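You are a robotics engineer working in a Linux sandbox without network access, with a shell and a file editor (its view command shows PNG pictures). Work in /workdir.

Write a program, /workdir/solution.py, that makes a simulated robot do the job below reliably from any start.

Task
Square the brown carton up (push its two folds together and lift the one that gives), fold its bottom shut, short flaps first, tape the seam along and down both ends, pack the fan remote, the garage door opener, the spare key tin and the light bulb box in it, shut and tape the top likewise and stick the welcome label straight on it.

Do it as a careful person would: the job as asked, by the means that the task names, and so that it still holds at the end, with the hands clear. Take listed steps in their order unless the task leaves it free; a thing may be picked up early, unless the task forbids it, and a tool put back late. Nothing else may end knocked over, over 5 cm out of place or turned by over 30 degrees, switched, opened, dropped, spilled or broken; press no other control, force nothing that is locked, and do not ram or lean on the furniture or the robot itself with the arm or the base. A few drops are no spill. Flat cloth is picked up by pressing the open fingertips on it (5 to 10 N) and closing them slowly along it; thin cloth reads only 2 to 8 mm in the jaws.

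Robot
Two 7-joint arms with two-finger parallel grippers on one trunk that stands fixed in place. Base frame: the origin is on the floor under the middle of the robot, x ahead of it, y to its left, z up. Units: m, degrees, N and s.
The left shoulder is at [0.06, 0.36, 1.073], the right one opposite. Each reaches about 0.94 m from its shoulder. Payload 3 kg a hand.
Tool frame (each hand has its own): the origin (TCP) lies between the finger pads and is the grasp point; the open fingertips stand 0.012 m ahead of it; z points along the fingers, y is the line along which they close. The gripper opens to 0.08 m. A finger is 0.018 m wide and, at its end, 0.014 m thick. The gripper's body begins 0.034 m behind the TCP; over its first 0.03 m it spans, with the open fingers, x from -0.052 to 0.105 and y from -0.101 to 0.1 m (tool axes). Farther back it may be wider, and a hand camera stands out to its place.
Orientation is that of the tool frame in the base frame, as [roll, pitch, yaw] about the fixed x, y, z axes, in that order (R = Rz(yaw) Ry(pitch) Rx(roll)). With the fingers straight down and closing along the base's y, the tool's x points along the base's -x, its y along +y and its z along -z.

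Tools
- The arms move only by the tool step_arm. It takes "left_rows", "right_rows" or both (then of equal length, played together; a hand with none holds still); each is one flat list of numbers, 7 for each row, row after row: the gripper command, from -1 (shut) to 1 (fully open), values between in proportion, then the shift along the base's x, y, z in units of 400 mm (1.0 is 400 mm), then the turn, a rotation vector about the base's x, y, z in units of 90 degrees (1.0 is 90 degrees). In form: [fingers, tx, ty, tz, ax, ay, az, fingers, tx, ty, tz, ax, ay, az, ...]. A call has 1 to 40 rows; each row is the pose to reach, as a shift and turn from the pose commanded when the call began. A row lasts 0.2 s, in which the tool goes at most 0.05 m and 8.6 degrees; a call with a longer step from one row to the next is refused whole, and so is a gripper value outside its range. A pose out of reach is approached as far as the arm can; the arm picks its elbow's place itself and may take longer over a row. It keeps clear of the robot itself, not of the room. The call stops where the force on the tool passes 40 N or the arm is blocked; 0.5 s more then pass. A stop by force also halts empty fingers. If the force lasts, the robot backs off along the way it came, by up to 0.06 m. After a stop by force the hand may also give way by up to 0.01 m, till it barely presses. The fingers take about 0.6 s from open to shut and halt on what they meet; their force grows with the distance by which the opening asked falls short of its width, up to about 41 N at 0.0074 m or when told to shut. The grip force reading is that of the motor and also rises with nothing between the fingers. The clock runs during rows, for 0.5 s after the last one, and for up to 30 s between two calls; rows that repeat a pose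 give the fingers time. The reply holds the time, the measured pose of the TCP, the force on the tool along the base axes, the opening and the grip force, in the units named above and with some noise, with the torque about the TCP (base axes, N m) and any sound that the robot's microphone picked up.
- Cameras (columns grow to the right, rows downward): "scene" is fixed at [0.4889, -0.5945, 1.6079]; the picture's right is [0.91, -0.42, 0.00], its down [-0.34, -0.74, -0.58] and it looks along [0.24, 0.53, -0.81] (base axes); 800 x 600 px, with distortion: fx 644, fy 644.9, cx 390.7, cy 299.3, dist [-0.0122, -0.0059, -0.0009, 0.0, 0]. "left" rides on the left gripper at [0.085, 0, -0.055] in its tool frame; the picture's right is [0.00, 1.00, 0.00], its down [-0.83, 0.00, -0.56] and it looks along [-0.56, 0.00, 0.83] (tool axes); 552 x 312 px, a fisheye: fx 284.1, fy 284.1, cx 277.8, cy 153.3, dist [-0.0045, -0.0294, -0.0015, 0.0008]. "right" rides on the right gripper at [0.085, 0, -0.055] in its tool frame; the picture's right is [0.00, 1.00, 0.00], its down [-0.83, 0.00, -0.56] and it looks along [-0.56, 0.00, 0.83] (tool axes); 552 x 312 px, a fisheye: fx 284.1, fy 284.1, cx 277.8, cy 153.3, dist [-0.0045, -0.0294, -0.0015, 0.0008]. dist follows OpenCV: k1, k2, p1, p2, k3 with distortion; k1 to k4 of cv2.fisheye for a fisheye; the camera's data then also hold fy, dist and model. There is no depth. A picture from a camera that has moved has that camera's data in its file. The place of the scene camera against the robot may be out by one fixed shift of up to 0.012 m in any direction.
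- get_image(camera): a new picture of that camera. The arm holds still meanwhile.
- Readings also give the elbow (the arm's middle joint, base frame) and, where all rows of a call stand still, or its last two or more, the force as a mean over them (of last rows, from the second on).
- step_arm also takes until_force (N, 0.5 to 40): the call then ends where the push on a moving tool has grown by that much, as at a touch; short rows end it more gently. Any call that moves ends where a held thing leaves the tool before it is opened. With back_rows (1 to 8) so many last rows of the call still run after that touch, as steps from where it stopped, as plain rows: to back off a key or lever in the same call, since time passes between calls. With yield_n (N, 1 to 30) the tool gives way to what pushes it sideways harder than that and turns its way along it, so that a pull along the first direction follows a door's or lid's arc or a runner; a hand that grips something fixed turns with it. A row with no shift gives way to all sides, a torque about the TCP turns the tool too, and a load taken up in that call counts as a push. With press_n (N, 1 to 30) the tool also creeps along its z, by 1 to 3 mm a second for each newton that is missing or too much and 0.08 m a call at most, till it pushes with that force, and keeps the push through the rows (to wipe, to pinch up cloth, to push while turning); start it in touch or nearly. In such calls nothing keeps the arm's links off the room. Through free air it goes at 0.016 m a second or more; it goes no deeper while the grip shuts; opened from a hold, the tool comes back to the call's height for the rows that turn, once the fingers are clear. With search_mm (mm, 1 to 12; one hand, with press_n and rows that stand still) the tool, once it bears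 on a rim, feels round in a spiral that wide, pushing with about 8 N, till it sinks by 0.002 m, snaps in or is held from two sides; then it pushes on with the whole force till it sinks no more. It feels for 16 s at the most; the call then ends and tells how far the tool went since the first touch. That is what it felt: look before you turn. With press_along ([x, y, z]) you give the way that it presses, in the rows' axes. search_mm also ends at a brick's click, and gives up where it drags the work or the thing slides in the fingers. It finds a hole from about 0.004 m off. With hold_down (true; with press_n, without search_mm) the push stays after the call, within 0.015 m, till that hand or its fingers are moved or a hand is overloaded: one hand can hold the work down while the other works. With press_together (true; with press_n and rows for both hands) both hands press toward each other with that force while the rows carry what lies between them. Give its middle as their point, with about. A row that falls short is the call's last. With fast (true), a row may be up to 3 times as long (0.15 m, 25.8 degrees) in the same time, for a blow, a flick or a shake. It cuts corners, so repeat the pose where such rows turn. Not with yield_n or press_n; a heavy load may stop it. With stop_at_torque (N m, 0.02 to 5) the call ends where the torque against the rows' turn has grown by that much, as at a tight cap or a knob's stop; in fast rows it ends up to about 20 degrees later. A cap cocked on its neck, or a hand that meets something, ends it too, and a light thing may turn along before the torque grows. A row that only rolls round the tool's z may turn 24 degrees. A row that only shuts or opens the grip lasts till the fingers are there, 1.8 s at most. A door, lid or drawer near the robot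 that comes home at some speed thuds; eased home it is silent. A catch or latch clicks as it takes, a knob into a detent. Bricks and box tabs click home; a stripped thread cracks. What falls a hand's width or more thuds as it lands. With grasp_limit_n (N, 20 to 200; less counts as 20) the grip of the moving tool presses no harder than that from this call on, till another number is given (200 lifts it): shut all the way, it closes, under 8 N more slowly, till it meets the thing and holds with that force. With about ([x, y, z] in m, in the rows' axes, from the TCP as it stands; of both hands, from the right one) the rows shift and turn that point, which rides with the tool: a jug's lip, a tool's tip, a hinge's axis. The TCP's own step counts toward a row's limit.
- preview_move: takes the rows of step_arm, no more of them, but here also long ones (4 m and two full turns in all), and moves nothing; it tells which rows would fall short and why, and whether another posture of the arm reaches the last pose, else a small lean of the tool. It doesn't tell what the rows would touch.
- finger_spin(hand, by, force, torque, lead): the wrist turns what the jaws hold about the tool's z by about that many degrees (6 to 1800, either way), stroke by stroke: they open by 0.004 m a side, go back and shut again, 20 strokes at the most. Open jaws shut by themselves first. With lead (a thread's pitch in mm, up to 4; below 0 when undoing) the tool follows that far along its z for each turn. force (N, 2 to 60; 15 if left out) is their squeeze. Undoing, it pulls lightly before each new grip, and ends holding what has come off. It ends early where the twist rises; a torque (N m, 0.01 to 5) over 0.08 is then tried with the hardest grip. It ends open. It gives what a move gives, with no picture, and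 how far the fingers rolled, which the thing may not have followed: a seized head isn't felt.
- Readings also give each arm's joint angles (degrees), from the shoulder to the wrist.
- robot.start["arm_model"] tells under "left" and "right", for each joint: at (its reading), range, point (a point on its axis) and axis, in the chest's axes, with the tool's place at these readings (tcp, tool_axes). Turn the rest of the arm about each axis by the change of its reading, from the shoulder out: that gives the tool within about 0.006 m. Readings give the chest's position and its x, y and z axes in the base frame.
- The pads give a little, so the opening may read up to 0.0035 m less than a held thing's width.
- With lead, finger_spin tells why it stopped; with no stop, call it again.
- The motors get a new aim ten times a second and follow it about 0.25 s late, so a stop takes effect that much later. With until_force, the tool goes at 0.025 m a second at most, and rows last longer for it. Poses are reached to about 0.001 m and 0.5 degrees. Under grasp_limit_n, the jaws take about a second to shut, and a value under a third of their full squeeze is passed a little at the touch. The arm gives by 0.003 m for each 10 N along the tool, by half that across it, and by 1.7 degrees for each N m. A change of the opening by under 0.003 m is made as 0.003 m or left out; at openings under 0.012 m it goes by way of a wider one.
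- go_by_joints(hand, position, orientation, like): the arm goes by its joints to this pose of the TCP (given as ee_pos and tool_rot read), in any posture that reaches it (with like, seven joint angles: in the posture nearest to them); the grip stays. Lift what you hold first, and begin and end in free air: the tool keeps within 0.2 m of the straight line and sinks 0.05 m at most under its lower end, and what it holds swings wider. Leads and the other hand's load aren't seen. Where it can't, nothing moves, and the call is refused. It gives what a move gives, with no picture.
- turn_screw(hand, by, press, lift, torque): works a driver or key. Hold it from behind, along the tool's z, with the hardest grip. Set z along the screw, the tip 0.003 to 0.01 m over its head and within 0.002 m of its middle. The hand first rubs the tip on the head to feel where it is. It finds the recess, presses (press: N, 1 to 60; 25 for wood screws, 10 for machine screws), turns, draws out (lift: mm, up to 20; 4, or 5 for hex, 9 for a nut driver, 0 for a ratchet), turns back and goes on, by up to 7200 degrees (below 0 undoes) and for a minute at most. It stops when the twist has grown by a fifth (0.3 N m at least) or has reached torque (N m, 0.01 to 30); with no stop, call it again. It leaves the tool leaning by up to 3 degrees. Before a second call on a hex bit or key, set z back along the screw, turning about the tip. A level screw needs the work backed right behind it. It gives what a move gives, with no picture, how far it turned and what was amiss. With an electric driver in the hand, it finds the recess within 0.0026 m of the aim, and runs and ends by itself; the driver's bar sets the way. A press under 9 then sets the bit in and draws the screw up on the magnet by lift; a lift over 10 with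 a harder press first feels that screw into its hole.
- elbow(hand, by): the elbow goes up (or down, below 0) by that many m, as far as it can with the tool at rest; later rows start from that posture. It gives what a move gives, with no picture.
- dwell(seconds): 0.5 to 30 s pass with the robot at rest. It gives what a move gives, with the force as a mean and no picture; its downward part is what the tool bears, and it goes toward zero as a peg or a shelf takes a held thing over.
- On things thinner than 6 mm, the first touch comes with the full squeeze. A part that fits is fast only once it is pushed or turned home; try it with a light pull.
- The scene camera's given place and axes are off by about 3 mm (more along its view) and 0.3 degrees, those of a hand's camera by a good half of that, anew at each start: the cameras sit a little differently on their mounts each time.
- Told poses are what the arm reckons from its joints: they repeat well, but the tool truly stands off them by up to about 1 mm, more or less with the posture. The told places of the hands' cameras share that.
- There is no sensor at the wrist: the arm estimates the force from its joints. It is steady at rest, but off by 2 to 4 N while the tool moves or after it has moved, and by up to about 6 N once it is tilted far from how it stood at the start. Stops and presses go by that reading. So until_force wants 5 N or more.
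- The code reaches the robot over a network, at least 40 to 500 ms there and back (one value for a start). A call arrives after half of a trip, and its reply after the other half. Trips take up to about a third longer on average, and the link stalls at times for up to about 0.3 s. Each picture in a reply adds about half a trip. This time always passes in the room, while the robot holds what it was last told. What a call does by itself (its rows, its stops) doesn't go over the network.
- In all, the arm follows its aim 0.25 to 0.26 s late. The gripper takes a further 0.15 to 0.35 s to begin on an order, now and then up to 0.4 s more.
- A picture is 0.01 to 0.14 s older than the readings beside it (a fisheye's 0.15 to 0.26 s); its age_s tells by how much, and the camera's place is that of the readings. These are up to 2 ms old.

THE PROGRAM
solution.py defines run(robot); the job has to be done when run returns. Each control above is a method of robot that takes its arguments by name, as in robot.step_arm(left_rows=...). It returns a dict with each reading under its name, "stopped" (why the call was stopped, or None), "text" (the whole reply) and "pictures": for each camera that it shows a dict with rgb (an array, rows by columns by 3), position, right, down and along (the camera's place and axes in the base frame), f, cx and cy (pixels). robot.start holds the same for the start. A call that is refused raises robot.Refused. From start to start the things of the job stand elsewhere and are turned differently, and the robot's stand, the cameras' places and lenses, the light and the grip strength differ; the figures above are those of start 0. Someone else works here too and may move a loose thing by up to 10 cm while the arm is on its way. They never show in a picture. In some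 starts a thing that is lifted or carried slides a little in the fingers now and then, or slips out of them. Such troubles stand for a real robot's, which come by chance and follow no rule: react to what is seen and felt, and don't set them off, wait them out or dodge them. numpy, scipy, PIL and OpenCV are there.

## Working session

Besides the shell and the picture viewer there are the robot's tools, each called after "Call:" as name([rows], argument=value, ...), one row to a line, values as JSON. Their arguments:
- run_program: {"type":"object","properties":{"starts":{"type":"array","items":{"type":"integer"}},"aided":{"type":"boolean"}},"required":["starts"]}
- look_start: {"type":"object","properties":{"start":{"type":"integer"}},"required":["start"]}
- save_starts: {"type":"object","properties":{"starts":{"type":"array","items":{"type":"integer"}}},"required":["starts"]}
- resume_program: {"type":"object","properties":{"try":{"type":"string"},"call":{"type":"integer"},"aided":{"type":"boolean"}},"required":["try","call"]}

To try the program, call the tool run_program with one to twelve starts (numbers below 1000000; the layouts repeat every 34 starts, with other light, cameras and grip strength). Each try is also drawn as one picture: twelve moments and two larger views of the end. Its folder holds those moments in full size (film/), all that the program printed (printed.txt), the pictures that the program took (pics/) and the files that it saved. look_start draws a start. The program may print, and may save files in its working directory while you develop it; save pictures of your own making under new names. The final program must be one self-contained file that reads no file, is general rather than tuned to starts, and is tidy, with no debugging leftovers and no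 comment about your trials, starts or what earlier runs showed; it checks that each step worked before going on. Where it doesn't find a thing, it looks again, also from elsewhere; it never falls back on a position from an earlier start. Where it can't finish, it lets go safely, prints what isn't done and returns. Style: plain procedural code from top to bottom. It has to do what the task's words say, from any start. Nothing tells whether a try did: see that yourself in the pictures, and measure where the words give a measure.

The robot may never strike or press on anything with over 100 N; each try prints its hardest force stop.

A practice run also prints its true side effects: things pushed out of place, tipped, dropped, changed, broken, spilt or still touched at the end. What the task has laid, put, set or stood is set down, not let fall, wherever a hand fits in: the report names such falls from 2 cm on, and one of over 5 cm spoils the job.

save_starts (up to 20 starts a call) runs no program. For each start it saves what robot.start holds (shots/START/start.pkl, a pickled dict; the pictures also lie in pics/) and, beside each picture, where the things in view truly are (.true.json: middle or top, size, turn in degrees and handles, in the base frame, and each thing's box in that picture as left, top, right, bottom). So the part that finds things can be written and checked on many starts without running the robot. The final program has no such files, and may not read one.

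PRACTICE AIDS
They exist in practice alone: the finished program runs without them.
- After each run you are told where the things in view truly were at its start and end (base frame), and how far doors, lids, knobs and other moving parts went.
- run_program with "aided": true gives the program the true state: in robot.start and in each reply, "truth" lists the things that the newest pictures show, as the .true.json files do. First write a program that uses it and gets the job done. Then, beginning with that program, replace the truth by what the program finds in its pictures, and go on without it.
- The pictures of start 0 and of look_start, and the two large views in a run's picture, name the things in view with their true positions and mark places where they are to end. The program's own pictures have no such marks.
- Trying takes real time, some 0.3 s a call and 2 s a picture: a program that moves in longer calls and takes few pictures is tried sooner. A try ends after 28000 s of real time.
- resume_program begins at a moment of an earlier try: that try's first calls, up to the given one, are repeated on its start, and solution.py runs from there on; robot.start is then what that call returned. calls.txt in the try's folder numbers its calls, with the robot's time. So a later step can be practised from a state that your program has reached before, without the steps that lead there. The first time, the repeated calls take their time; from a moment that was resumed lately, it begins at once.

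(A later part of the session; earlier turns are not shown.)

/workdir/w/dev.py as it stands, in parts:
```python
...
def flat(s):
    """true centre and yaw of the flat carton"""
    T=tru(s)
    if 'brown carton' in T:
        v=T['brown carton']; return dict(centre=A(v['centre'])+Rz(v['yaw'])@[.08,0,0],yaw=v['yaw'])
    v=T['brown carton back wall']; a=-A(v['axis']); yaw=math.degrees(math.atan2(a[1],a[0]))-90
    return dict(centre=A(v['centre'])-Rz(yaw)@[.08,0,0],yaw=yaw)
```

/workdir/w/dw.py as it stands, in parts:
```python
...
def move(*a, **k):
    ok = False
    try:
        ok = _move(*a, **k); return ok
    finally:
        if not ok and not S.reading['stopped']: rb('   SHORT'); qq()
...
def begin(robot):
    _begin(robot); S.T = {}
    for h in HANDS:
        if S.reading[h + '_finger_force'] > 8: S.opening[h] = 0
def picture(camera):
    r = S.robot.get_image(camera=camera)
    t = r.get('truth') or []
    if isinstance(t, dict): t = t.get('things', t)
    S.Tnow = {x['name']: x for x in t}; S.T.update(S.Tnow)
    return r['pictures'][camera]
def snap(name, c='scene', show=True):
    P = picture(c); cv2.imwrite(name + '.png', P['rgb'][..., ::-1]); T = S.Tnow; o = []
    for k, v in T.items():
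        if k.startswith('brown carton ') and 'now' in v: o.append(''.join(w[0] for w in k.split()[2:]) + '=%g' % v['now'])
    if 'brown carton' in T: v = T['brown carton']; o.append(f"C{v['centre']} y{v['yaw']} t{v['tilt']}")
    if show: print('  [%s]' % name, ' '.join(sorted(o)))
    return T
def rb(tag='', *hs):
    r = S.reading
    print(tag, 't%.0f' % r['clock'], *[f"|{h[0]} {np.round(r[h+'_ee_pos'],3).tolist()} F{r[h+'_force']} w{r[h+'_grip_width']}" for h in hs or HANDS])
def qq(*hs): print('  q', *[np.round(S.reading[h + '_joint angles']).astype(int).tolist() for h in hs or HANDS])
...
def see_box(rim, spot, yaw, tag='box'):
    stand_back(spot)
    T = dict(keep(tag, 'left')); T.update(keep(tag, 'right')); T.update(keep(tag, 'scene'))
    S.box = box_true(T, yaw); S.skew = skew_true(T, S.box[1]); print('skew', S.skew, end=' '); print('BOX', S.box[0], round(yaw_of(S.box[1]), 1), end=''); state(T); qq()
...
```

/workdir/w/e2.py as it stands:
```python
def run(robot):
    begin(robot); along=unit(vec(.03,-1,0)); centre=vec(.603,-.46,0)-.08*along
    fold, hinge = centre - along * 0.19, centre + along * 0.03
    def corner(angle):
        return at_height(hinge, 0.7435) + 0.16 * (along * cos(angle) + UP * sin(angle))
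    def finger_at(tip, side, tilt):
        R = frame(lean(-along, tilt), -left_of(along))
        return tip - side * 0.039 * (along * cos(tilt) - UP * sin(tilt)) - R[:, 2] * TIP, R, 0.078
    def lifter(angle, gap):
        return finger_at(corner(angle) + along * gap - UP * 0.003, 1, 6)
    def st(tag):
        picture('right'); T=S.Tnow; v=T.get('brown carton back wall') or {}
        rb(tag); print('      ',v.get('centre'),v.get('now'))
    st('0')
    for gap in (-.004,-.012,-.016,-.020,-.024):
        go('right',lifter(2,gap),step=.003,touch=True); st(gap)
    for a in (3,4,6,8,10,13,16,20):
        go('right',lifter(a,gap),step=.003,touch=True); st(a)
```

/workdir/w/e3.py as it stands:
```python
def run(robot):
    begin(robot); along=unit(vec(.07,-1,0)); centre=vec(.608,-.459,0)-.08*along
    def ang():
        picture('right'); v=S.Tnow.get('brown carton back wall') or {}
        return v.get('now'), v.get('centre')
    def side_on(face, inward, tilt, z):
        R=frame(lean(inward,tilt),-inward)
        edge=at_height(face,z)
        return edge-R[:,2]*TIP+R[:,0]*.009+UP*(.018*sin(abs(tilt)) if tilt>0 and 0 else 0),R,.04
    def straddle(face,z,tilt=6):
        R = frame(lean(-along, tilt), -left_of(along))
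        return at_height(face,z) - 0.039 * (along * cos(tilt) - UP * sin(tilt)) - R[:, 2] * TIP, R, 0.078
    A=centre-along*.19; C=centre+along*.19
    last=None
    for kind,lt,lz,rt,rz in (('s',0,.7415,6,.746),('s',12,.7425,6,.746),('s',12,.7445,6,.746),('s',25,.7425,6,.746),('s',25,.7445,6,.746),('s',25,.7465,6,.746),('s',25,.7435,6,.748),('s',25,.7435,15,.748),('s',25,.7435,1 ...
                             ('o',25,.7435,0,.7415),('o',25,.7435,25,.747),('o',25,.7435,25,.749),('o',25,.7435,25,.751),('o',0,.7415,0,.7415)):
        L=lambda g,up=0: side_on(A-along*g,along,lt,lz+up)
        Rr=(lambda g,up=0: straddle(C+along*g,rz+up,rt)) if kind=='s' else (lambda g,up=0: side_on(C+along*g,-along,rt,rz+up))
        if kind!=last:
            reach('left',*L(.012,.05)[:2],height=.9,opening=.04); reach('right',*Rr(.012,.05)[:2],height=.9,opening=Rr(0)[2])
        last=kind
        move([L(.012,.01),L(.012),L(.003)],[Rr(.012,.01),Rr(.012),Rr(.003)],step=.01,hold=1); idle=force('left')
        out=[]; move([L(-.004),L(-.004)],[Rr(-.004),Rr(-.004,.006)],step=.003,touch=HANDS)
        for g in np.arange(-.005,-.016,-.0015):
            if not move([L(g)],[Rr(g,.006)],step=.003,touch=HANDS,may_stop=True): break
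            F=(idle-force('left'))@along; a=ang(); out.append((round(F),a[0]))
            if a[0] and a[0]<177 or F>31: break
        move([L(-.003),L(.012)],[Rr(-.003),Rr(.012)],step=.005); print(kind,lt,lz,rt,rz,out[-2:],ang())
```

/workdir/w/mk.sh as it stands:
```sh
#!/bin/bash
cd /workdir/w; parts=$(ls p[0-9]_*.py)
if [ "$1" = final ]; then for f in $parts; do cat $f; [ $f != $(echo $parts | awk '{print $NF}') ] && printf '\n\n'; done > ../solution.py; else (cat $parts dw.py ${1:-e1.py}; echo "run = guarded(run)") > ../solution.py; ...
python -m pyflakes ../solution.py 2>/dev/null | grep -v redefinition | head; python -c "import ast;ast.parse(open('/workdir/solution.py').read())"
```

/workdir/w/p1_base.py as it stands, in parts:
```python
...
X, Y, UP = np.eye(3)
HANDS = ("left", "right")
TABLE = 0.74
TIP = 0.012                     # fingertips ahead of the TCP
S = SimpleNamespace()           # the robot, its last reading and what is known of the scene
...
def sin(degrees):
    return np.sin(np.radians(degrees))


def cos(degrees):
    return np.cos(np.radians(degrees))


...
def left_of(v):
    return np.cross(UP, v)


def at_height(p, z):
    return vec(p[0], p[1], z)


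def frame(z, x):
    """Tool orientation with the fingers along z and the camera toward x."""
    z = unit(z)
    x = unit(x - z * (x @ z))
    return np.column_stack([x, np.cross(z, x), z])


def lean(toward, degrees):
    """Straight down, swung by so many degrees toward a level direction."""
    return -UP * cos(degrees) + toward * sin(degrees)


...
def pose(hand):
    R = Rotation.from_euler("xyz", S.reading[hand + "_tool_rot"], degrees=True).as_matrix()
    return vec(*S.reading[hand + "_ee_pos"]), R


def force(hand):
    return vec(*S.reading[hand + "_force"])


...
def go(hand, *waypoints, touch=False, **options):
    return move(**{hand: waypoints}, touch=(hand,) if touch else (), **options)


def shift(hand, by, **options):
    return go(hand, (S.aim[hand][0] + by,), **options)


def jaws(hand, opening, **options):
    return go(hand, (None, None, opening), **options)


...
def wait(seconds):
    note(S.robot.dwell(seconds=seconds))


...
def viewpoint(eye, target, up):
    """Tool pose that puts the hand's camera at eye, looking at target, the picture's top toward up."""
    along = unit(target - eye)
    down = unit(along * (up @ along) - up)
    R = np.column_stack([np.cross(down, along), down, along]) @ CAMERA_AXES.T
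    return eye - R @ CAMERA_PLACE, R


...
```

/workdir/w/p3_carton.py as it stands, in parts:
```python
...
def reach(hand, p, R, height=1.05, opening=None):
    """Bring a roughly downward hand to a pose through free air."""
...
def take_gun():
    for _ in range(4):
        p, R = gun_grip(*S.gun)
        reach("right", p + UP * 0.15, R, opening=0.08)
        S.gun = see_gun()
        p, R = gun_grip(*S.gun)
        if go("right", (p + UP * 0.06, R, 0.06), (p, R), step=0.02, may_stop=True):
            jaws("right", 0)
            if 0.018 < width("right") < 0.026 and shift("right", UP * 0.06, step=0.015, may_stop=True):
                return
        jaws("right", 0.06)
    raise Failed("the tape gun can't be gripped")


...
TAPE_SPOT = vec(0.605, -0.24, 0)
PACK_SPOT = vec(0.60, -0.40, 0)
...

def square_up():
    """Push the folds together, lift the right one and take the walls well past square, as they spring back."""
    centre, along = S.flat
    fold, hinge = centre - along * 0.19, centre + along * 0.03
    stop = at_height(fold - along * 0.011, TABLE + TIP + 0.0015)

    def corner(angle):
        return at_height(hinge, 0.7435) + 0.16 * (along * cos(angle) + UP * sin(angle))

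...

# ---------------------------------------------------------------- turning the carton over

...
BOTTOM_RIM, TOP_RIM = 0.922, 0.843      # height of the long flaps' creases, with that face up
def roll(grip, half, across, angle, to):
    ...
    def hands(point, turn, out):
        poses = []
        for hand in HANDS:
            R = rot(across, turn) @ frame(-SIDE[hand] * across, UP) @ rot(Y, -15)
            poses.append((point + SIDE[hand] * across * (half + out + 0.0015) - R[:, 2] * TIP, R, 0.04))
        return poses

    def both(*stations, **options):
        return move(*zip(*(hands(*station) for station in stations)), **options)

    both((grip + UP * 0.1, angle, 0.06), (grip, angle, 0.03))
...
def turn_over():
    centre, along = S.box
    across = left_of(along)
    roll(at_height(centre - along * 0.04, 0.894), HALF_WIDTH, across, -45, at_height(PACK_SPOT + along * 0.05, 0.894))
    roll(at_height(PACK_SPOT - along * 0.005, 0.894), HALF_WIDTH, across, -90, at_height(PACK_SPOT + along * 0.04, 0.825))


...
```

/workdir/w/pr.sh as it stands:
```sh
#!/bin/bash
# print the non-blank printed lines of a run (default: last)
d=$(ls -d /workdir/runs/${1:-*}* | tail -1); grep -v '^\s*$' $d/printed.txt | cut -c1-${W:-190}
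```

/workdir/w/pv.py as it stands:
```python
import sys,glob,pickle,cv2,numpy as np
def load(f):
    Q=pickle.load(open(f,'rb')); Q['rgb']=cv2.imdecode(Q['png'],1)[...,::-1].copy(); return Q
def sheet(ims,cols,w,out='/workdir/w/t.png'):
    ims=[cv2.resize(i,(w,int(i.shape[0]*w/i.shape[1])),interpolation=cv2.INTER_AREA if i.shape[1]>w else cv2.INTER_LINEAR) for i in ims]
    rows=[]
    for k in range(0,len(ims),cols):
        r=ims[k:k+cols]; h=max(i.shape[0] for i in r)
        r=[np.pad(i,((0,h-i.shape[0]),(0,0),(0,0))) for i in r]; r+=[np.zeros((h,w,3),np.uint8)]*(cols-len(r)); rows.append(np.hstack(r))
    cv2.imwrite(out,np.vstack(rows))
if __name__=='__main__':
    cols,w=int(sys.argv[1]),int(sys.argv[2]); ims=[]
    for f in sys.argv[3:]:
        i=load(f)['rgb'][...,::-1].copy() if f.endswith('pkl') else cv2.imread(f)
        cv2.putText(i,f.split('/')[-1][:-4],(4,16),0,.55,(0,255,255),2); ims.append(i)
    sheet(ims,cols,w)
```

Call:
resume_program(try="063_start24", call=38, aided=true)

```text
start 24: the program ran to its end; ended at 102 s after 18 calls; force stops 1, the hardest at 40 N; side effects: none; picture: runs/068_start24/film.png
truly, at the start (base frame, m): brown carton middle [0.585, -0.237, 0.742], turned -2.0 degrees; fan remote middle [0.53, 0.005, 0.75], turned -5.0 degrees; brown carton inside top [0.583, -0.281, 0.823], turned -2.0 degrees; garage door opener middle [0.524, 0.133, 0.75], turned -179.0 degrees; spare key tin middle [0.649, -0.057, 0.752], turned 13.0 degrees; light bulb box middle [0.623, 0.114, 0.759], turned 109.0 degrees; welcome label middle [0.769, 0.037, 0.815], turned -119.0 degrees; brown carton left wall middle [0.555, -0.235, 0.748], turned to 2.0 degrees (shut 90.0, open 0.0); brown carton left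 bottom flap middle [0.551, -0.323, 0.748], turned to 0.0 degrees (shut 90.0, open 0.0); brown carton front bottom flap middle [0.581, -0.328, 0.742], turned to 0.0 degrees (shut 90.0, open 0.0); brown carton left top flap middle [0.559, -0.148, 0.748], turned to 0.0 degrees (shut 90.0, open 0.0); brown carton front top flap middle [0.589, -0.145, 0.742], turned to 0.0 degrees (shut 90.0, open 0.0); label feeder middle [0.791, 0.024, 0.777], turned -119.0 degrees; globe bulb middle [0.53, 0.388, 0.772], turned -90.0 degrees; brown carton back wall middle [0.745, -0.243, 0.751], turned to 178.0 degrees (shut 90.0, open 0.0); brown carton back bottom flap middle [0.741, -0.335, 0.751], turned to 0.0 degrees (shut 90.0, open 0.0)
truly, at the end (base frame, m): brown carton middle [0.596, -0.3, 0.742], turned -86.0 degrees; fan remote middle [0.53, 0.005, 0.75], turned -5.0 degrees; brown carton inside top [0.551, -0.303, 0.823], turned -86.0 degrees; garage door opener middle [0.524, 0.133, 0.75], turned -179.0 degrees; spare key tin middle [0.649, -0.057, 0.752], turned 13.0 degrees; light bulb box middle [0.623, 0.114, 0.759], turned 109.0 degrees; welcome label middle [0.769, 0.037, 0.815], turned -119.0 degrees; brown carton back wall middle [0.607, -0.459, 0.751], turned to 178.0 degrees (shut 90.0, open 0.0); brown carton left wall middle [0.593, -0.27, 0.748], turned to 2.0 degrees (shut 90.0, open 0.0); brown carton right top flap middle [0.697, -0.483, 0.745], turned to -0.0 degrees (shut 90.0, open 0.0); brown carton back top flap middle [0.698, -0.452, 0.751], turned to 0.0 degrees (shut 90.0, open 0.0); brown carton back bottom flap middle [0.516, -0.466, 0.751], turned to 0.4 degrees (shut 90.0, open 0.0); brown carton left top flap middle [0.681, -0.263, 0.748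], turned to 0.0 degrees (shut 90.0, open 0.0); brown carton left bottom flap middle [0.506, -0.276, 0.748], turned to 0.0 degrees (shut 90.0, open 0.0); brown carton front top flap middle [0.687, -0.293, 0.742], turned to 0.1 degrees (shut 90.0, open 0.0); brown carton front bottom flap middle [0.504, -0.306, 0.742], turned to 0.1 degrees (shut 90.0, open 0.0)
truly, parts that move: brown carton left wall turns from 90 (shut) to 0 (open) degrees: 2 at the start, 2 to 5.1 on the way, 2 at the end; brown carton left bottom flap turns from 90 (shut) to 0 (open) degrees: 0 at the start, 0 to 0 on the way, 0 at the end; brown carton front bottom flap turns from 90 (shut) to 0 (open) degrees: 0 at the start, 0 to 0.1 on the way, 0.1 at the end; brown carton left top flap turns from 90 (shut) to 0 (open) degrees: 0 at the start, 0 to 0 on the way, 0 at the end; brown carton front top flap turns from 90 (shut) to 0 (open) degrees: 0 at the start, 0 to 0.1 on the way, 0.1 at the end; brown carton back wall turns from 90 (shut) to 0 (open) degrees: 178 at the start, 174.9 to 178 on the way, 178 at the end; brown carton back bottom flap turns from 90 (shut) to 0 (open) degrees: 0 at the start, 0 to 0.4 on the way, 0.4 at the end; brown carton right wall turns from 90 (shut) to 0 (open) degrees: 2 at the start, 2 to 5.1 on the way, 2 at the end
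limit at 40 N (the readings are from after the stop); the commanded pose is no ['run:957', 'move:839', 'move:159', 'need:27']
 t102 |l [0.587, -0.177, 0.754] F[0.9, 0.4, -1.2] w0.04 |r [0.613, -0.532, 0.762] F[2.2, 0.2, 0.0] w0.0798
  q [26, 62, 23, 78, -19, 36, -35] [3, 39, -20, 115, 34, 34, -46]
```

```bash
cd /workdir; w/pr.sh | sed 's/  */ /g'
```

```text
s 0 0.7415 6 0.746 [(22, 178.0), (26, 174.9)] (178.0, [0.607, -0.46, 0.751])
 STOP stopped in row 3 (left hand): the force on the tool passed its limit at 40 N (the readings are from after the stop); the commanded pose is now the mea
FAILED Failed('a move of the left and the right hand ended early (stopped in row 3 (left hand): the force on the tool passed its limit at 40 N (the readings are from after the stop); the com
 t102 |l [0.587, -0.177, 0.754] F[0.9, 0.4, -1.2] w0.04 |r [0.613, -0.532, 0.762] F[2.2, 0.2, 0.0] w0.0798
 q [26, 62, 23, 78, -19, 36, -35] [3, 39, -20, 115, 34, 34, -46]
```

```bash
cd /workdir/w; python - <<'E'
s=open('e3.py').read()
a=s.index("    for kind,lt"); b=s.index("        L=lambda")
s=s[:a]+'''    for kind,lt,lz,rt,rz in (('s',0,.7415,6,.746),('s',4,.7425,6,.746),('s',8,.7437,6,.746),('s',8,.7455,6,.746),('s',4,.7425,6,.748),('s',4,.7425,12,.7495),('s',4,.7425,3,.7475),
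                             ('o',4,.7425,0,.7415),('o',4,.7425,12,.747),('o',4,.7425,12,.749),('o',4,.7425,12,.751),('o',0,.7415,0,.7415),('o',0,.7415,2,.7425),('o',0,.7415,-3,.7415)):
'''+s[b:]
s=s.replace("np.arange(-.005,-.016,-.0015)","np.arange(-.006,-.016,-.001)")
open('e3.py','w').write(s)
E
./mk.sh e3.py
```

```text
(no output)
```

Call:
resume_program(try="063_start24", call=38, aided=true)

```text
start 24: the program ran to its end; ended at 210 s after 125 calls; force stops 1, the hardest at 40 N; side effects: none; picture: runs/069_start24/film.png
truly, at the start (base frame, m): brown carton middle [0.585, -0.237, 0.742], turned -2.0 degrees; fan remote middle [0.53, 0.005, 0.75], turned -5.0 degrees; brown carton inside top [0.583, -0.281, 0.823], turned -2.0 degrees; garage door opener middle [0.524, 0.133, 0.75], turned -179.0 degrees; spare key tin middle [0.649, -0.057, 0.752], turned 13.0 degrees; light bulb box middle [0.623, 0.114, 0.759], turned 109.0 degrees; welcome label middle [0.769, 0.037, 0.815], turned -119.0 degrees; brown carton left wall middle [0.555, -0.235, 0.748], turned to 2.0 degrees (shut 90.0, open 0.0); brown carton left bottom flap middle [0.551, -0.323, 0.748], turned to 0.0 degrees (shut 90.0, open 0.0); brown carton front bottom flap middle [0.581, -0.328, 0.742], turned to 0.0 degrees (shut 90.0, open 0.0); brown carton left top flap middle [0.559, -0.148, 0.748], turned to 0.0 degrees (shut 90.0, open 0.0); brown carton front top flap middle [0.589, -0.145, 0.742], turned to 0.0 degrees (shut 90.0, open 0.0); label feeder middle [0.791, 0.024, 0.777], turned -119.0 degrees; globe bulb middle [0.53, 0.388, 0.772], turned -90.0 degrees; brown carton back wall middle [0.745, -0.243, 0.751], turned to 178.0 degrees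 (shut 90.0, open 0.0); brown carton back bottom flap middle [0.741, -0.335, 0.751], turned to 0.0 degrees (shut 90.0, open 0.0)
truly, at the end (base frame, m): brown carton middle [0.595, -0.299, 0.742], turned -86.0 degrees; fan remote middle [0.53, 0.005, 0.75], turned -5.0 degrees; brown carton inside top [0.55, -0.302, 0.823], turned -86.0 degrees; garage door opener middle [0.524, 0.133, 0.75], turned -179.0 degrees; spare key tin middle [0.649, -0.057, 0.752], turned 13.0 degrees; light bulb box middle [0.623, 0.114, 0.759], turned 109.0 degrees; welcome label middle [0.769, 0.037, 0.815], turned -119.0 degrees; brown carton left wall middle [0.593, -0.269, 0.748], turned to 2.0 degrees (shut 90.0, open 0.0); brown carton right wall middle [0.608, -0.489, 0.745], turned to 2.0 degrees (shut 90.0, open 0.0); brown carton back wall middle [0.606, -0.459, 0.751], turned to 178.0 degrees (shut 90.0, open 0.0); brown carton left top flap middle [0.68, -0.263, 0.748], turned to 0.0 degrees (shut 90.0, open 0.0); brown carton right top flap middle [0.695, -0.483, 0.745], turned to -0.0 degrees (shut 90.0, open 0.0); brown carton left bottom flap middle [0.506, -0.275, 0.748], turned to 0.0 degrees (shut 90.0, open 0.0); brown carton right bottom flap middle [0.521, -0.495, 0.745], turned to -0.0 degrees (shut 90.0, open 0.0); brown carton front top flap middle [0.686, -0.293, 0.742], turned to 0.1 degrees (shut 90.0, open 0.0); brown carton back top flap middle [0.697, -0.452, 0.751], turned to 0.0 degrees (shut 90.0, open 0.0)
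truly, parts that move: brown carton left wall turns from 90 (shut) to 0 (open) degrees: 2 at the start, 2 to 5.4 on the way, 2 at the end; brown carton left bottom flap turns from 90 (shut) to 0 (open) degrees: 0 at the start, 0 to 0 on the way, 0 at the end; brown carton front bottom flap turns from 90 (shut) to 0 (open) degrees: 0 at the start, 0 to 0.1 on the way, 0.1 at the end; brown carton left top flap turns from 90 (shut) to 0 (open) degrees: 0 at the start, 0 to 0 on the way, 0 at the end; brown carton front top flap turns from 90 (shut) to 0 (open) degrees: 0 at the start, 0 to 0.1 on the way, 0.1 at the end; brown carton back wall turns from 90 (shut) to 0 (open) degrees: 178 at the start, 174.6 to 178 on the way, 178 at the end; brown carton back bottom flap turns from 90 (shut) to 0 (open) degrees: 0 at the start, 0 to 0.4 on the way, 0.4 at the end; brown carton right wall turns from 90 (shut) to 0 (open) degrees: 2 at the start, 2 to 5.4 on the way, 2 at the end
mit at 40 N (the readings are from after the stop); the commanded pose is no ['run:956', 'move:839', 'move:159', 'need:27']
 t210 |l [0.587, -0.169, 0.753] F[0.0, 0.5, 0.0] w0.04 |r [0.617, -0.59, 0.759] F[1.0, -0.5, -0.8] w0.0398
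  q [31, 62, 19, 74, -20, 45, -32] [-19, 41, -5, 108, 22, 39, -136]
```

```bash
cd /workdir; w/pr.sh | sed 's/  */ /g'
```

```text
s 0 0.7415 6 0.746 [(16, 178.0), (19, 175.6)] (178.0, [0.608, -0.46, 0.751])
s 4 0.7425 6 0.746 [(21, 178.0), (23, 174.7)] (178.0, [0.607, -0.459, 0.751])
s 8 0.7437 6 0.746 [(30, 177.9), (31, 177.9)] (178.0, [0.607, -0.459, 0.751])
s 8 0.7455 6 0.746 [(26, 177.9), (29, 174.6)] (178.0, [0.607, -0.46, 0.751])
s 4 0.7425 6 0.748 [(11, 175.6)] (178.0, [0.607, -0.46, 0.751])
s 4 0.7425 12 0.7495 [(11, 175.2)] (178.0, [0.607, -0.459, 0.751])
s 4 0.7425 3 0.7475 [(15, 178.0), (17, 175.8)] (178.0, [0.607, -0.462, 0.751])
o 4 0.7425 0 0.7415 [(24, 178.0), (23, 176.0)] (178.0, [0.606, -0.459, 0.751])
o 4 0.7425 12 0.747 [(11, 176.1)] (178.0, [0.606, -0.459, 0.751])
 STOP stopped in row 5 (left hand): the force on the tool passed its limit at 40 N (the readings are from after the stop); the commanded pose is now the mea
FAILED Failed('a move of the left and the right hand ended early (stopped in row 5 (left hand): the force on the tool passed its limit at 40 N (the readings are from after the stop); the com
 t210 |l [0.587, -0.169, 0.753] F[0.0, 0.5, 0.0] w0.04 |r [0.617, -0.59, 0.759] F[1.0, -0.5, -0.8] w0.0398
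 q [31, 62, 19, 74, -20, 45, -32] [-19, 41, -5, 108, 22, 39, -136]
```

```bash
cd /workdir/w
python - <<'E'
s=open('p3_carton.py').read()
a=s.index("def square_up"); b=s.index("# ---------------------------------------------------------------- turning")
s=s[:a]+'''def square_up(level):
    """Push the folds together, lift the right one and take the walls well past square, as they spring back.

    The fold gives most easily when it is pushed at the height of its crease; level is the offset from there.
    """
    centre, along = S.flat
    fold, hinge = centre - along * 0.19, centre + along * 0.03
    stop = at_height(fold - along * 0.011, TABLE + TIP + 0.003)

    def corner(angle):
        return at_height(hinge, 0.7435) + 0.16 * (along * cos(angle) + UP * sin(angle))

    def finger_at(tip, side, tilt):
        """The right hand, wide open, with its outer (1) or inner (-1) fingertip at a point."""
        R = frame(lean(-along, tilt), -left_of(along))
        return tip - side * 0.039 * (along * cos(tilt) - UP * sin(tilt)) - R[:, 2] * TIP, R, 0.078

    def lifter(angle, gap):
        return finger_at(corner(angle) + along * gap + UP * np.interp(angle, [40, 80], [level - 0.0005, -0.003]),
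                         1, np.interp(angle, [40, 80], [10, 6]))

    def presser(angle, tilt=-8, clear=0.0):
        return finger_at(corner(angle) - along * np.interp(angle, [100, 135], [0.086, 0.078]) + UP * (clear + 0.001), -1, tilt)

    def backstop(angle):
        return (stop - along * max(0.0, 0.043 - 0.055 * cos(angle) / sin(angle)),)

    def push():
        return (idle - force("left")) @ along

    reach("left", stop - along * 0.012 + UP * 0.06, frame(-UP, -along), height=0.95, opening=0.04)
    p, R, opening = lifter(2, 0.012)
    reach("right", p + UP * 0.06, R, height=0.9, opening=opening)
    move([(stop - along * 0.012 + UP * 0.004,)], [(p + UP * 0.004,)], step=0.015)
    move([(stop,)], [lifter(2, 0.004)], step=0.004, hold=1)
    gap, idle = 0.004, force("left")
    for angle, newtons in ((2, 9), (4.5, 23)):
        while push() < newtons and gap > -0.036:
            gap -= 0.004
            go("right", lifter(angle, gap + 0.004), lifter(angle, gap), step=0.003, touch=True)
        rb(f'push {gap:.3f}')
    gave = push() > 15 and go("right", *(lifter(a, np.interp(a, [6, 22], [gap, -0.010])) for a in range(6, 39, 2)),
                              step=0.008, touch=True, may_stop=True) and push() < 15
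    rb(f'gave {gave}')
    if not gave:
        go("right", lifter(2, 0.0), lifter(2, 0.02), step=0.008, may_stop=True)
        move([(stop - along * 0.012,), (stop - along * 0.012 + UP * 0.1,)], [(None,), (p + UP * 0.1,)], may_stop=True)
        return False
    angles = range(40, 101, 4)
    move([backstop(a) for a in angles], [lifter(a, -0.010) for a in angles], step=0.008, touch=HANDS); rb(100)
    go("right", presser(100, 6), presser(100), step=0.004, turn=4, touch=True)
    aside = backstop(100)[0] - along * 0.015
    go("left", (aside + UP * 0.01,), (aside + UP * 0.12 - along * 0.02,), (at_height(fold - along * 0.24, 1.04),))
    go("right", *(presser(a) for a in range(103, 120, 3)), step=0.008, touch=True)
    go("right", *(presser(a) for a in range(121, 134, 3)), step=0.008, touch=True); rb(133)
    wait(8)
    go("right", *(presser(a, clear=0.006 + (133 - a) * 0.0007) for a in range(128, 90, -6)), step=0.012)
    shift("right", UP * 0.08)
    S.tube = hinge - along * 0.108, along
    return True


'''+s[b:]
s=s.replace("""    for _ in range(4):
        reach("right", *viewpoint(at_height(S.flat[0], 1.15)""","""    for _ in range(7):
        reach("right", *viewpoint(at_height(S.flat[0], 1.15)""")
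s=s.replace("""        return move(*zip(*(hands(*station) for station in stations)), **options)
""","""        move(*zip(*(hands(*station) for station in stations)), **options); print('   err', *[np.round((pose(h)[0] - q[0]) * 1000) for h, q in zip(HANDS, hands(*stations[-1]))], end=''); qq()
""")
open('p3_carton.py','w').write(s)
open('e2.py','w').write('''def run(robot):
    begin(robot); see_box(BOTTOM_RIM, TAPE_SPOT, 0, 'taped'); turn_over(); see_box(TOP_RIM, PACK_SPOT, 0, 'open')
''')
E
./mk.sh e2.py; tail -12 ../runs/063_start30/calls.txt | awk '{printf "%s:%s:%s ",$1,$2,substr($4,1,5)}'
```

```text
137:307.2:step_ 138:308.4:step_ 139:309.6:step_ 140:314.1:step_ 141:314.2:get_i 142:314.2:get_i 143:314.3:get_i 144:319.0:step_ 145:320.9:step_ 146:325.7:step_ 147:326.8:step_ 148:329.0:step_ 
```

Call:
resume_program(try="063_start30", call=139, aided=true)

```text
start 30: the program ran to its end; ended at 325 s after 7 calls; force stops 0; side effects: ho carton is still touched; ho carton back is still touched; picture: runs/070_start30/film.png
truly, at the start (base frame, m): brown carton middle [0.557, -0.129, 0.742], turned -68.0 degrees; fan remote middle [0.654, 0.229, 0.75], turned 163.0 degrees; brown carton inside top [0.515, -0.145, 0.823], turned -68.0 degrees; garage door opener middle [0.499, 0.043, 0.75], turned -162.0 degrees; spare key tin middle [0.624, 0.118, 0.752], turned -24.0 degrees; light bulb box middle [0.539, 0.139, 0.759], turned -91.0 degrees; welcome label middle [0.781, 0.088, 0.815], turned -91.0 degrees; brown carton back wall middle [0.615, -0.277, 0.751], turned to 178.0 degrees (shut 90.0, open 0.0); brown carton back top flap middle [0.7, -0.244, 0.751], turned to 0.0 degrees (shut 90.0, open 0.0); brown carton back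 bottom flap middle [0.53, -0.311, 0.751], turned to 0.0 degrees (shut 90.0, open 0.0); red tape gun middle [0.636, -0.454, 0.769], turned 17.0 degrees; brown carton front top flap middle [0.642, -0.095, 0.742], turned to 0.0 degrees (shut 90.0, open 0.0); brown carton left wall middle [0.546, -0.101, 0.748], turned to 2.0 degrees (shut 90.0, open 0.0); brown carton front bottom flap middle [0.472, -0.162, 0.742], turned to 0.0 degrees (shut 90.0, open 0.0); brown carton left top flap middle [0.627, -0.069, 0.748], turned to 0.0 degrees (shut 90.0, open 0.0); brown carton left bottom flap middle [0.464, -0.133, 0.748], turned to 0.0 degrees (shut 90.0, open 0.0)
truly, at the end (base frame, m): brown carton middle [0.626, -0.478, 0.879], turned 73.0 degrees; fan remote middle [0.654, 0.229, 0.75], turned 163.0 degrees; brown carton inside top [0.675, -0.399, 0.884], turned 73.0 degrees; garage door opener middle [0.499, 0.043, 0.75], turned -162.0 degrees; spare key tin middle [0.624, 0.118, 0.752], turned -24.0 degrees; light bulb box middle [0.539, 0.139, 0.759], turned -91.0 degrees; welcome label middle [0.781, 0.088, 0.815], turned -91.0 degrees; brown carton back wall middle [0.634, -0.315, 0.889], turned to 89.7 degrees (shut 90.0, open 0.0); brown carton back bottom flap middle [0.682, -0.358, 0.887], turned to 90.4 degrees (shut 90.0, open 0.0); brown carton front bottom flap middle [0.678, -0.44, 0.882], turned to 90.4 degrees (shut 90.0, open 0.0); brown carton left bottom flap middle [0.674, -0.402, 0.956], turned to 92.0 degrees (shut 90.0, open 0.0); brown carton left wall middle [0.628, -0.402, 0.996], turned to 90.3 degrees (shut 90.0, open 0.0); brown carton back top flap middle [0.543, -0.31, 0.887], turned to 0.9 degrees (shut 90.0, open 0.0); brown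 carton front top flap middle [0.534, -0.472, 0.878], turned to 0.5 degrees (shut 90.0, open 0.0); red tape gun middle [0.75, -0.499, 0.789], turned -169.0 degrees; brown carton left top flap middle [0.541, -0.397, 0.995], turned to 0.0 degrees (shut 90.0, open 0.0)
truly, parts that move: brown carton back wall turns from 90 (shut) to 0 (open) degrees: 178 at the start, 45 to 178 on the way, 89.7 at the end; brown carton back top flap turns from 90 (shut) to 0 (open) degrees: 0 at the start, -0.3 to 4.1 on the way, 0.9 at the end; brown carton back bottom flap turns from 90 (shut) to 0 (open) degrees: 0 at the start, -0.2 to 90.5 on the way, 90.4 at the end; brown carton front top flap turns from 90 (shut) to 0 (open) degrees: 0 at the start, -2 to 1.9 on the way, 0.5 at the end; brown carton left wall turns from 90 (shut) to 0 (open) degrees: 2 at the start, 2 to 135 on the way, 90.3 at the end; brown carton front bottom flap turns from 90 (shut) to 0 (open) degrees: 0 at the start, -0.1 to 90.5 on the way, 90.4 at the end; brown carton left top flap turns from 90 (shut) to 0 (open) degrees: 0 at the start, 0 to 0 on the way, 0 at the end; brown carton left bottom flap turns from 90 (shut) to 0 (open) degrees: 0 at the start, 0 to 150.8 on the way, 92 at the end
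t hand ended early (out of reach)') ['run:953', 'turn_over:462', 'roll:447', 'both:443', 'move:856', 'move:159', 'need:27']
 t325 |l [0.656, -0.304, 0.929] F[2.2, 11.0, -3.9] w0.0397 |r [0.65, -0.497, 0.923] F[-1.2, -6.9, 1.7] w0.0402
  q [40, 79, -4, 31, 93, 61, 118] [-34, 53, 4, 75, 52, 112, 88]
```

```bash
cd /workdir; w/pr.sh | sed 's/  */ /g'
```

```text
skew -0.3 BOX [ 0.607 -0.2315 0. ] -1.0 bbf=90.5 bw=89.7 fbf=90.4 lbf=93 lw=90.3 rbf=92.6
 q [46, -12, -4, 119, 5, 57, -19] [-35, -28, 10, 130, 22, 77, -89]
 err [-1. -0. -0.] [ 0. 0. -0.] q [40, 34, -8, 114, 125, 62, -17] [-35, 27, 13, 127, 72, 80, -19]
 err [1. 5. 1.] [ 0. -6. 1.] q [42, 36, -6, 110, 126, 59, -16] [-33, 26, 15, 130, 76, 78, -20]
 SHORT t325 |l [0.656, -0.304, 0.929] F[2.2, 11.0, -3.9] w0.0397 |r [0.65, -0.497, 0.923] F[-1.2, -6.9, 1.7] w0.0402
 q [40, 79, -4, 31, 93, 61, 118] [-34, 53, 4, 75, 52, 112, 88]
FAILED Failed('a move of the left and the right hand ended early (out of reach)') ['run:953', 'turn_over:462', 'roll:447', 'both:443', 'move:856', 'move:159', 'need:27']
 t325 |l [0.656, -0.304, 0.929] F[2.2, 11.0, -3.9] w0.0397 |r [0.65, -0.497, 0.923] F[-1.2, -6.9, 1.7] w0.0402
 q [40, 79, -4, 31, 93, 61, 118] [-34, 53, 4, 75, 52, 112, 88]
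```

```bash
cd /workdir; python - <<'E'
import cv2,numpy as np
a=cv2.imread('runs/070_start30/film.png'); b=cv2.imread('runs/063_start30/film.png'); cv2.imwrite('w/t.png',np.vstack([a,b[390:]]))
E
```

```text
(no output)
```

View /workdir/w/t.png

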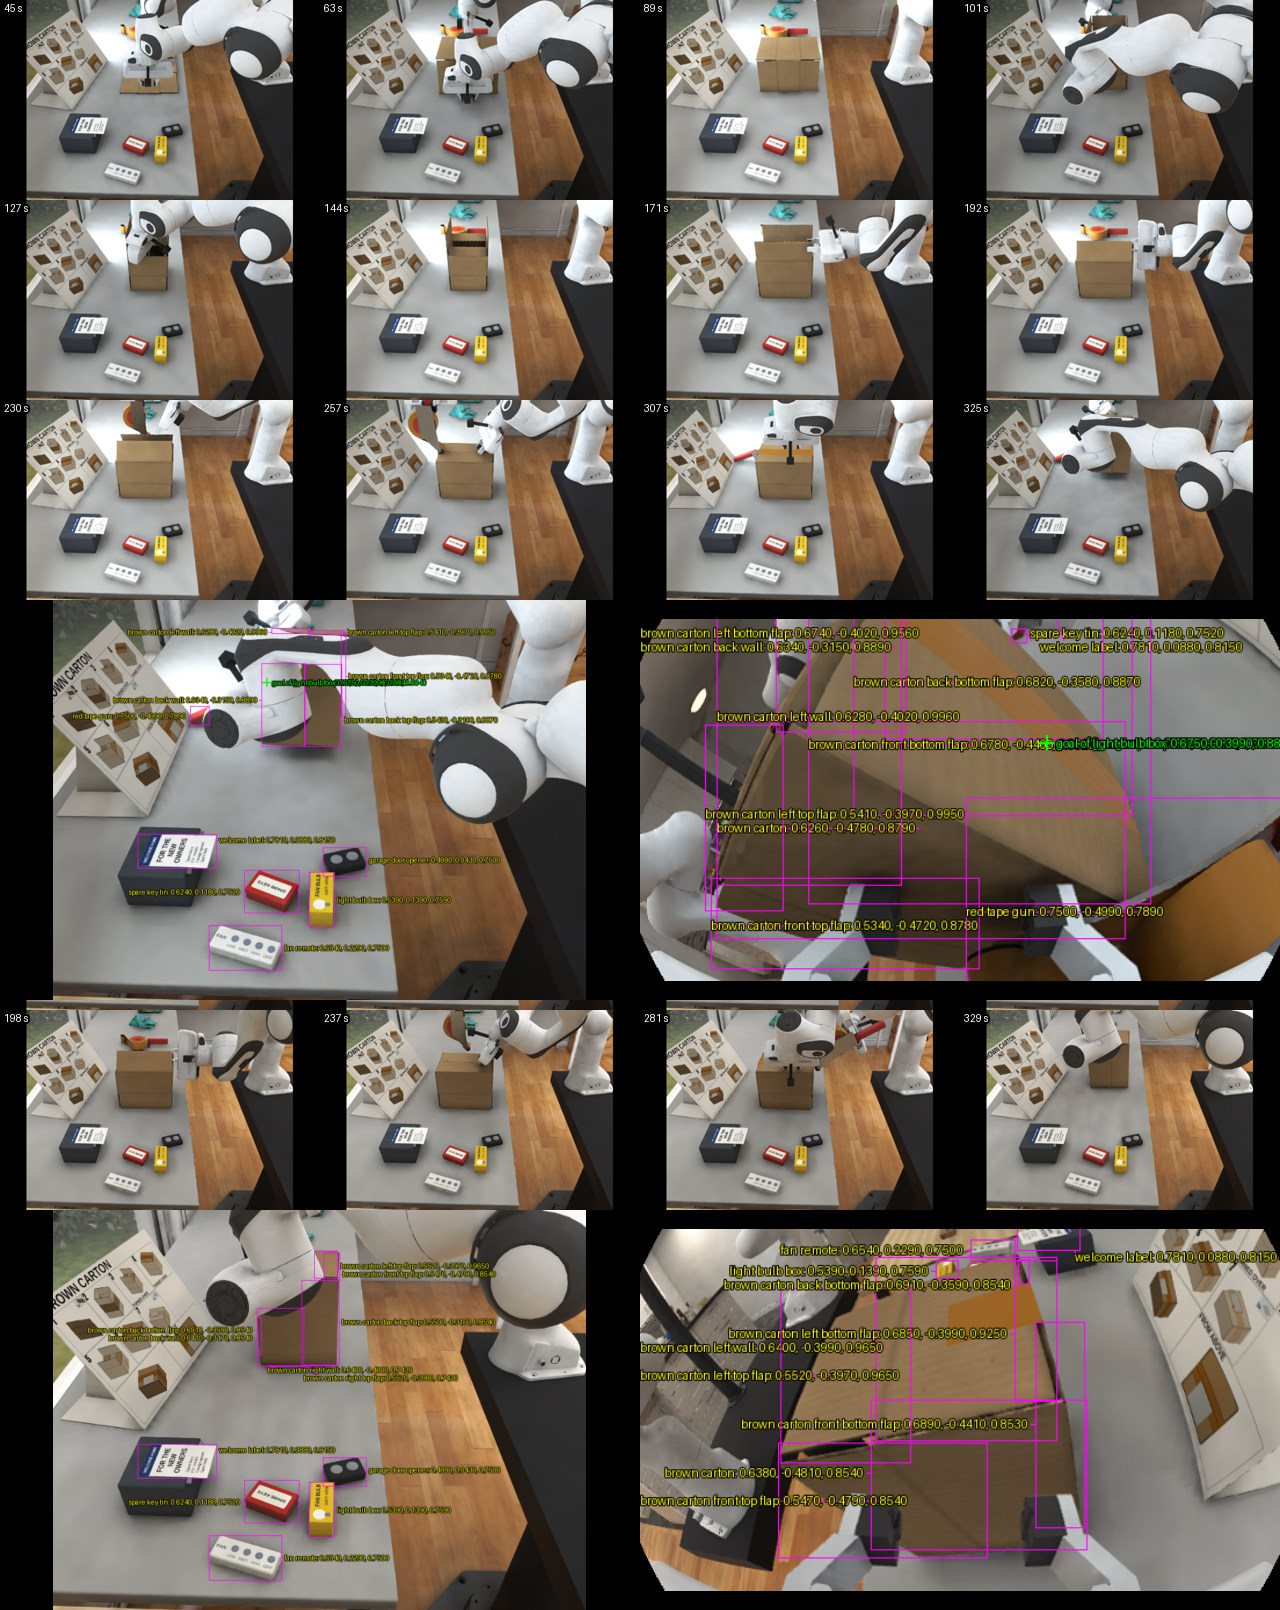

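```bash
cd /workdir; grep -n '!!\|STOP' runs/063_start30/printed.txt; sed -n 128,140p runs/063_start30/calls.txt | awk '{printf "%s:%s:%s ",$1,$2,substr($4,1,5)}'; cat > w/e2.py <<'E'
def run(robot):
    begin(robot); print(S.reading['text'][-600:]); rb(); qq(); picture('right'); picture('scene'); print(S.T.get('red tape gun')); snap('a','right',0); snap('b','scene',0)
E
w/mk.sh e2.py
```

```text
128:284.9:step_ 129:288.5:step_ 130:290.8:step_ 131:292.8:step_ 132:294.7:step_ 133:295.8:step_ 134:301.8:step_ 135:303.9:step_ 136:305.7:step_ 137:307.2:step_ 138:308.4:step_ 139:309.6:step_ 140:314.1:step_ 
```

Call:
resume_program(try="063_start30", call=135, aided=true)

```text
start 30: the program ran to its end; ended at 304 s after 4 calls; force stops 0; side effects: ho gun is still touched; picture: runs/071_start30/film.png
truly, at the start (base frame, m): brown carton middle [0.557, -0.129, 0.742], turned -68.0 degrees; fan remote middle [0.654, 0.229, 0.75], turned 163.0 degrees; brown carton inside top [0.515, -0.145, 0.823], turned -68.0 degrees; garage door opener middle [0.499, 0.043, 0.75], turned -162.0 degrees; spare key tin middle [0.624, 0.118, 0.752], turned -24.0 degrees; light bulb box middle [0.539, 0.139, 0.759], turned -91.0 degrees; welcome label middle [0.781, 0.088, 0.815], turned -91.0 degrees; brown carton back wall middle [0.615, -0.277, 0.751], turned to 178.0 degrees (shut 90.0, open 0.0); brown carton back top flap middle [0.7, -0.244, 0.751], turned to 0.0 degrees (shut 90.0, open 0.0); brown carton back bottom flap middle [0.53, -0.311, 0.751], turned to 0.0 degrees (shut 90.0, open 0.0); red tape gun middle [0.636, -0.454, 0.769], turned 17.0 degrees; brown carton front top flap middle [0.642, -0.095, 0.742], turned to 0.0 degrees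 (shut 90.0, open 0.0); brown carton left wall middle [0.546, -0.101, 0.748], turned to 2.0 degrees (shut 90.0, open 0.0); brown carton front bottom flap middle [0.472, -0.162, 0.742], turned to 0.0 degrees (shut 90.0, open 0.0); brown carton left top flap middle [0.627, -0.069, 0.748], turned to 0.0 degrees (shut 90.0, open 0.0); brown carton left bottom flap middle [0.464, -0.133, 0.748], turned to 0.0 degrees (shut 90.0, open 0.0)
truly, at the end (base frame, m): brown carton middle [0.605, -0.313, 0.871], turned -1.0 degrees; fan remote middle [0.654, 0.229, 0.75], turned 163.0 degrees; brown carton inside top [0.607, -0.231, 0.916], turned -1.0 degrees; garage door opener middle [0.499, 0.043, 0.75], turned -162.0 degrees; spare key tin middle [0.624, 0.118, 0.752], turned -24.0 degrees; light bulb box middle [0.539, 0.139, 0.759], turned -91.0 degrees; welcome label middle [0.781, 0.088, 0.815], turned -91.0 degrees; red tape gun middle [0.659, -0.8, 0.951], turned 0.0 degrees; brown carton back bottom flap middle [0.607, -0.19, 0.922], turned to 90.5 degrees (shut 90.0, open 0.0); brown carton left bottom flap middle [0.535, -0.229, 0.916], turned to 92.9 degrees (shut 90.0, open 0.0); brown carton back wall middle [0.608, -0.15, 0.871], turned to 89.7 degrees (shut 90.0, open 0.0); brown carton front bottom flap middle [0.606, -0.273, 0.922], turned to 90.4 degrees (shut 90.0, open 0.0); brown carton right bottom flap middle [0.678, -0.233, 0.916], turned to 92.4 degrees (shut 90.0, open 0.0); brown carton left wall middle [0.495, -0.229, 0.871], turned to 90.3 degrees (shut 90.0, open 0.0); brown carton right wall middle [0.718, -0.234, 0.871], turned to 90.3 degrees (shut 90.0, open 0.0); brown carton back top flap middle [0.608, -0.151, 0.78], turned to 1.5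 degrees (shut 90.0, open 0.0)
truly, parts that move: brown carton back wall turns from 90 (shut) to 0 (open) degrees: 178 at the start, 45 to 178 on the way, 89.7 at the end; brown carton back top flap turns from 90 (shut) to 0 (open) degrees: 0 at the start, -0.1 to 4.1 on the way, 1.5 at the end; brown carton back bottom flap turns from 90 (shut) to 0 (open) degrees: 0 at the start, -0.2 to 90.5 on the way, 90.5 at the end; brown carton front top flap turns from 90 (shut) to 0 (open) degrees: 0 at the start, -2 to 1.7 on the way, 0.4 at the end; brown carton left wall turns from 90 (shut) to 0 (open) degrees: 2 at the start, 2 to 135 on the way, 90.3 at the end; brown carton front bottom flap turns from 90 (shut) to 0 (open) degrees: 0 at the start, -0.1 to 90.5 on the way, 90.4 at the end; brown carton left top flap turns from 90 (shut) to 0 (open) degrees: 0 at the start, 0 to 0 on the way, 0 at the end; brown carton left bottom flap turns from 90 (shut) to 0 (open) degrees: 0 at the start, 0 to 150.8 on the way, 92.9 at the end
0.0395 |r [0.62, -0.817, 0.95] F[-1.7, 0.8, -5.4] w0.0219
  q [42, 30, 0, 97, 44, 37, -80] [-27, 39, -17, 81, 12, 62, -46]
{'name': 'red tape gun', 'centre': [0.659, -0.8, 0.951], 'size': [0.307, 0.125, 0.058], 'yaw': 0.0, 'tilt': 0, 'foot_top_z': [0.921, 0.98], 'handles': [[0.566, -0.818, 0.95]]}
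```

```bash
cd /workdir; W=400 w/pr.sh | sed 's/  */ /g'; cd $(ls -d runs/* | tail -1); python /workdir/w/pv.py 2 600 a.png b.png
```

```text
95
left_finger_force: 0.0
left_joint angles: [42.5, 29.5, 0.1, 97.1, 44.5, 36.9, -79.6]
left_elbow: [0.2282, 0.206, 1.3068]
right_ee_pos: [0.6196, -0.8172, 0.9503]
right_tool_rot: [179.8, 0.2, -179.8]
right_force: [-1.7, 0.8, -5.4]
right_moment: [-0.26, -0.01, -0.14]
right_grip_width: 0.0219
right_finger_force: 37.7
right_joint angles: [-26.6, 39.1, -16.8, 81.0, 12.3, 61.7, -46.0]
right_elbow: [0.282, -0.4979, 1.2681]
right joints allow a turn about the tool's z of: [180.0, -180.0]
chest position: [-0.0, 0.0, 1.0729]
chest axes: [[1.0, -0.0001, 0.0], [0.0001, 1.0, -0.0002], [0.0, 0.0002, 1.0]]
 t304 |l [0.577, -0.166, 0.984] F[2.9, 1.5, 0.4] w0.0395 |r [0.62, -0.817, 0.95] F[-1.7, 0.8, -5.4] w0.0219
 q [42, 30, 0, 97, 44, 37, -80] [-27, 39, -17, 81, 12, 62, -46]
{'name': 'red tape gun', 'centre': [0.659, -0.8, 0.951], 'size': [0.307, 0.125, 0.058], 'yaw': 0.0, 'tilt': 0, 'foot_top_z': [0.921, 0.98], 'handles': [[0.566, -0.818, 0.95]]}
```

View /workdir/w/t.png

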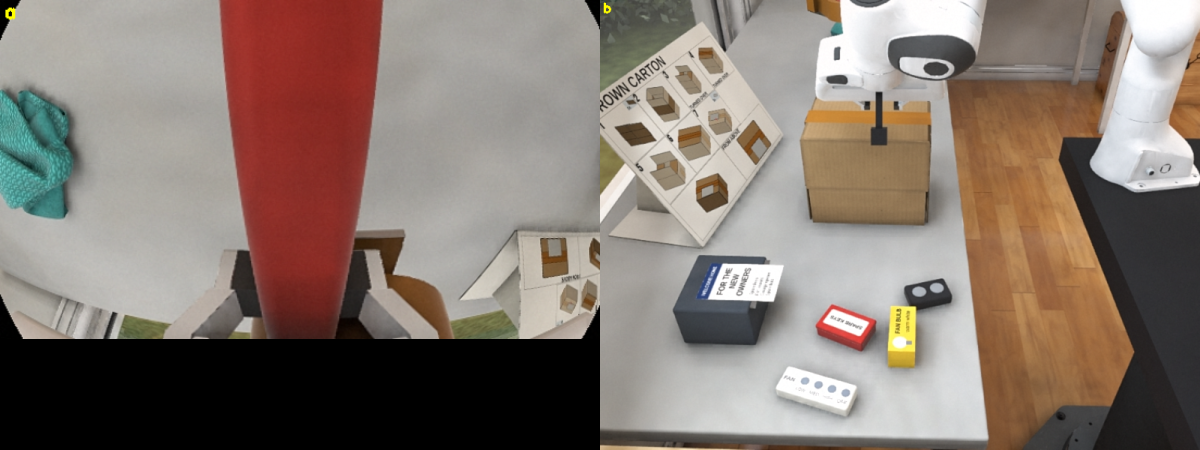

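```bash
cd /workdir; cat > w/e2.py <<'E'
def run(robot):
    begin(robot)
    def st(t):
        picture('right'); picture('scene'); v=S.T.get('red tape gun'); rb(t,'right'); print(v['centre'],v['yaw'],v['tilt'], S.heard); snap('a'+t,'right',0); snap('b'+t,'scene',0)
    st('0'); jaws('right',.06); st('1'); shift('right',UP*.1); st('2')
E
w/mk.sh e2.py
```

```text
(no output)
```

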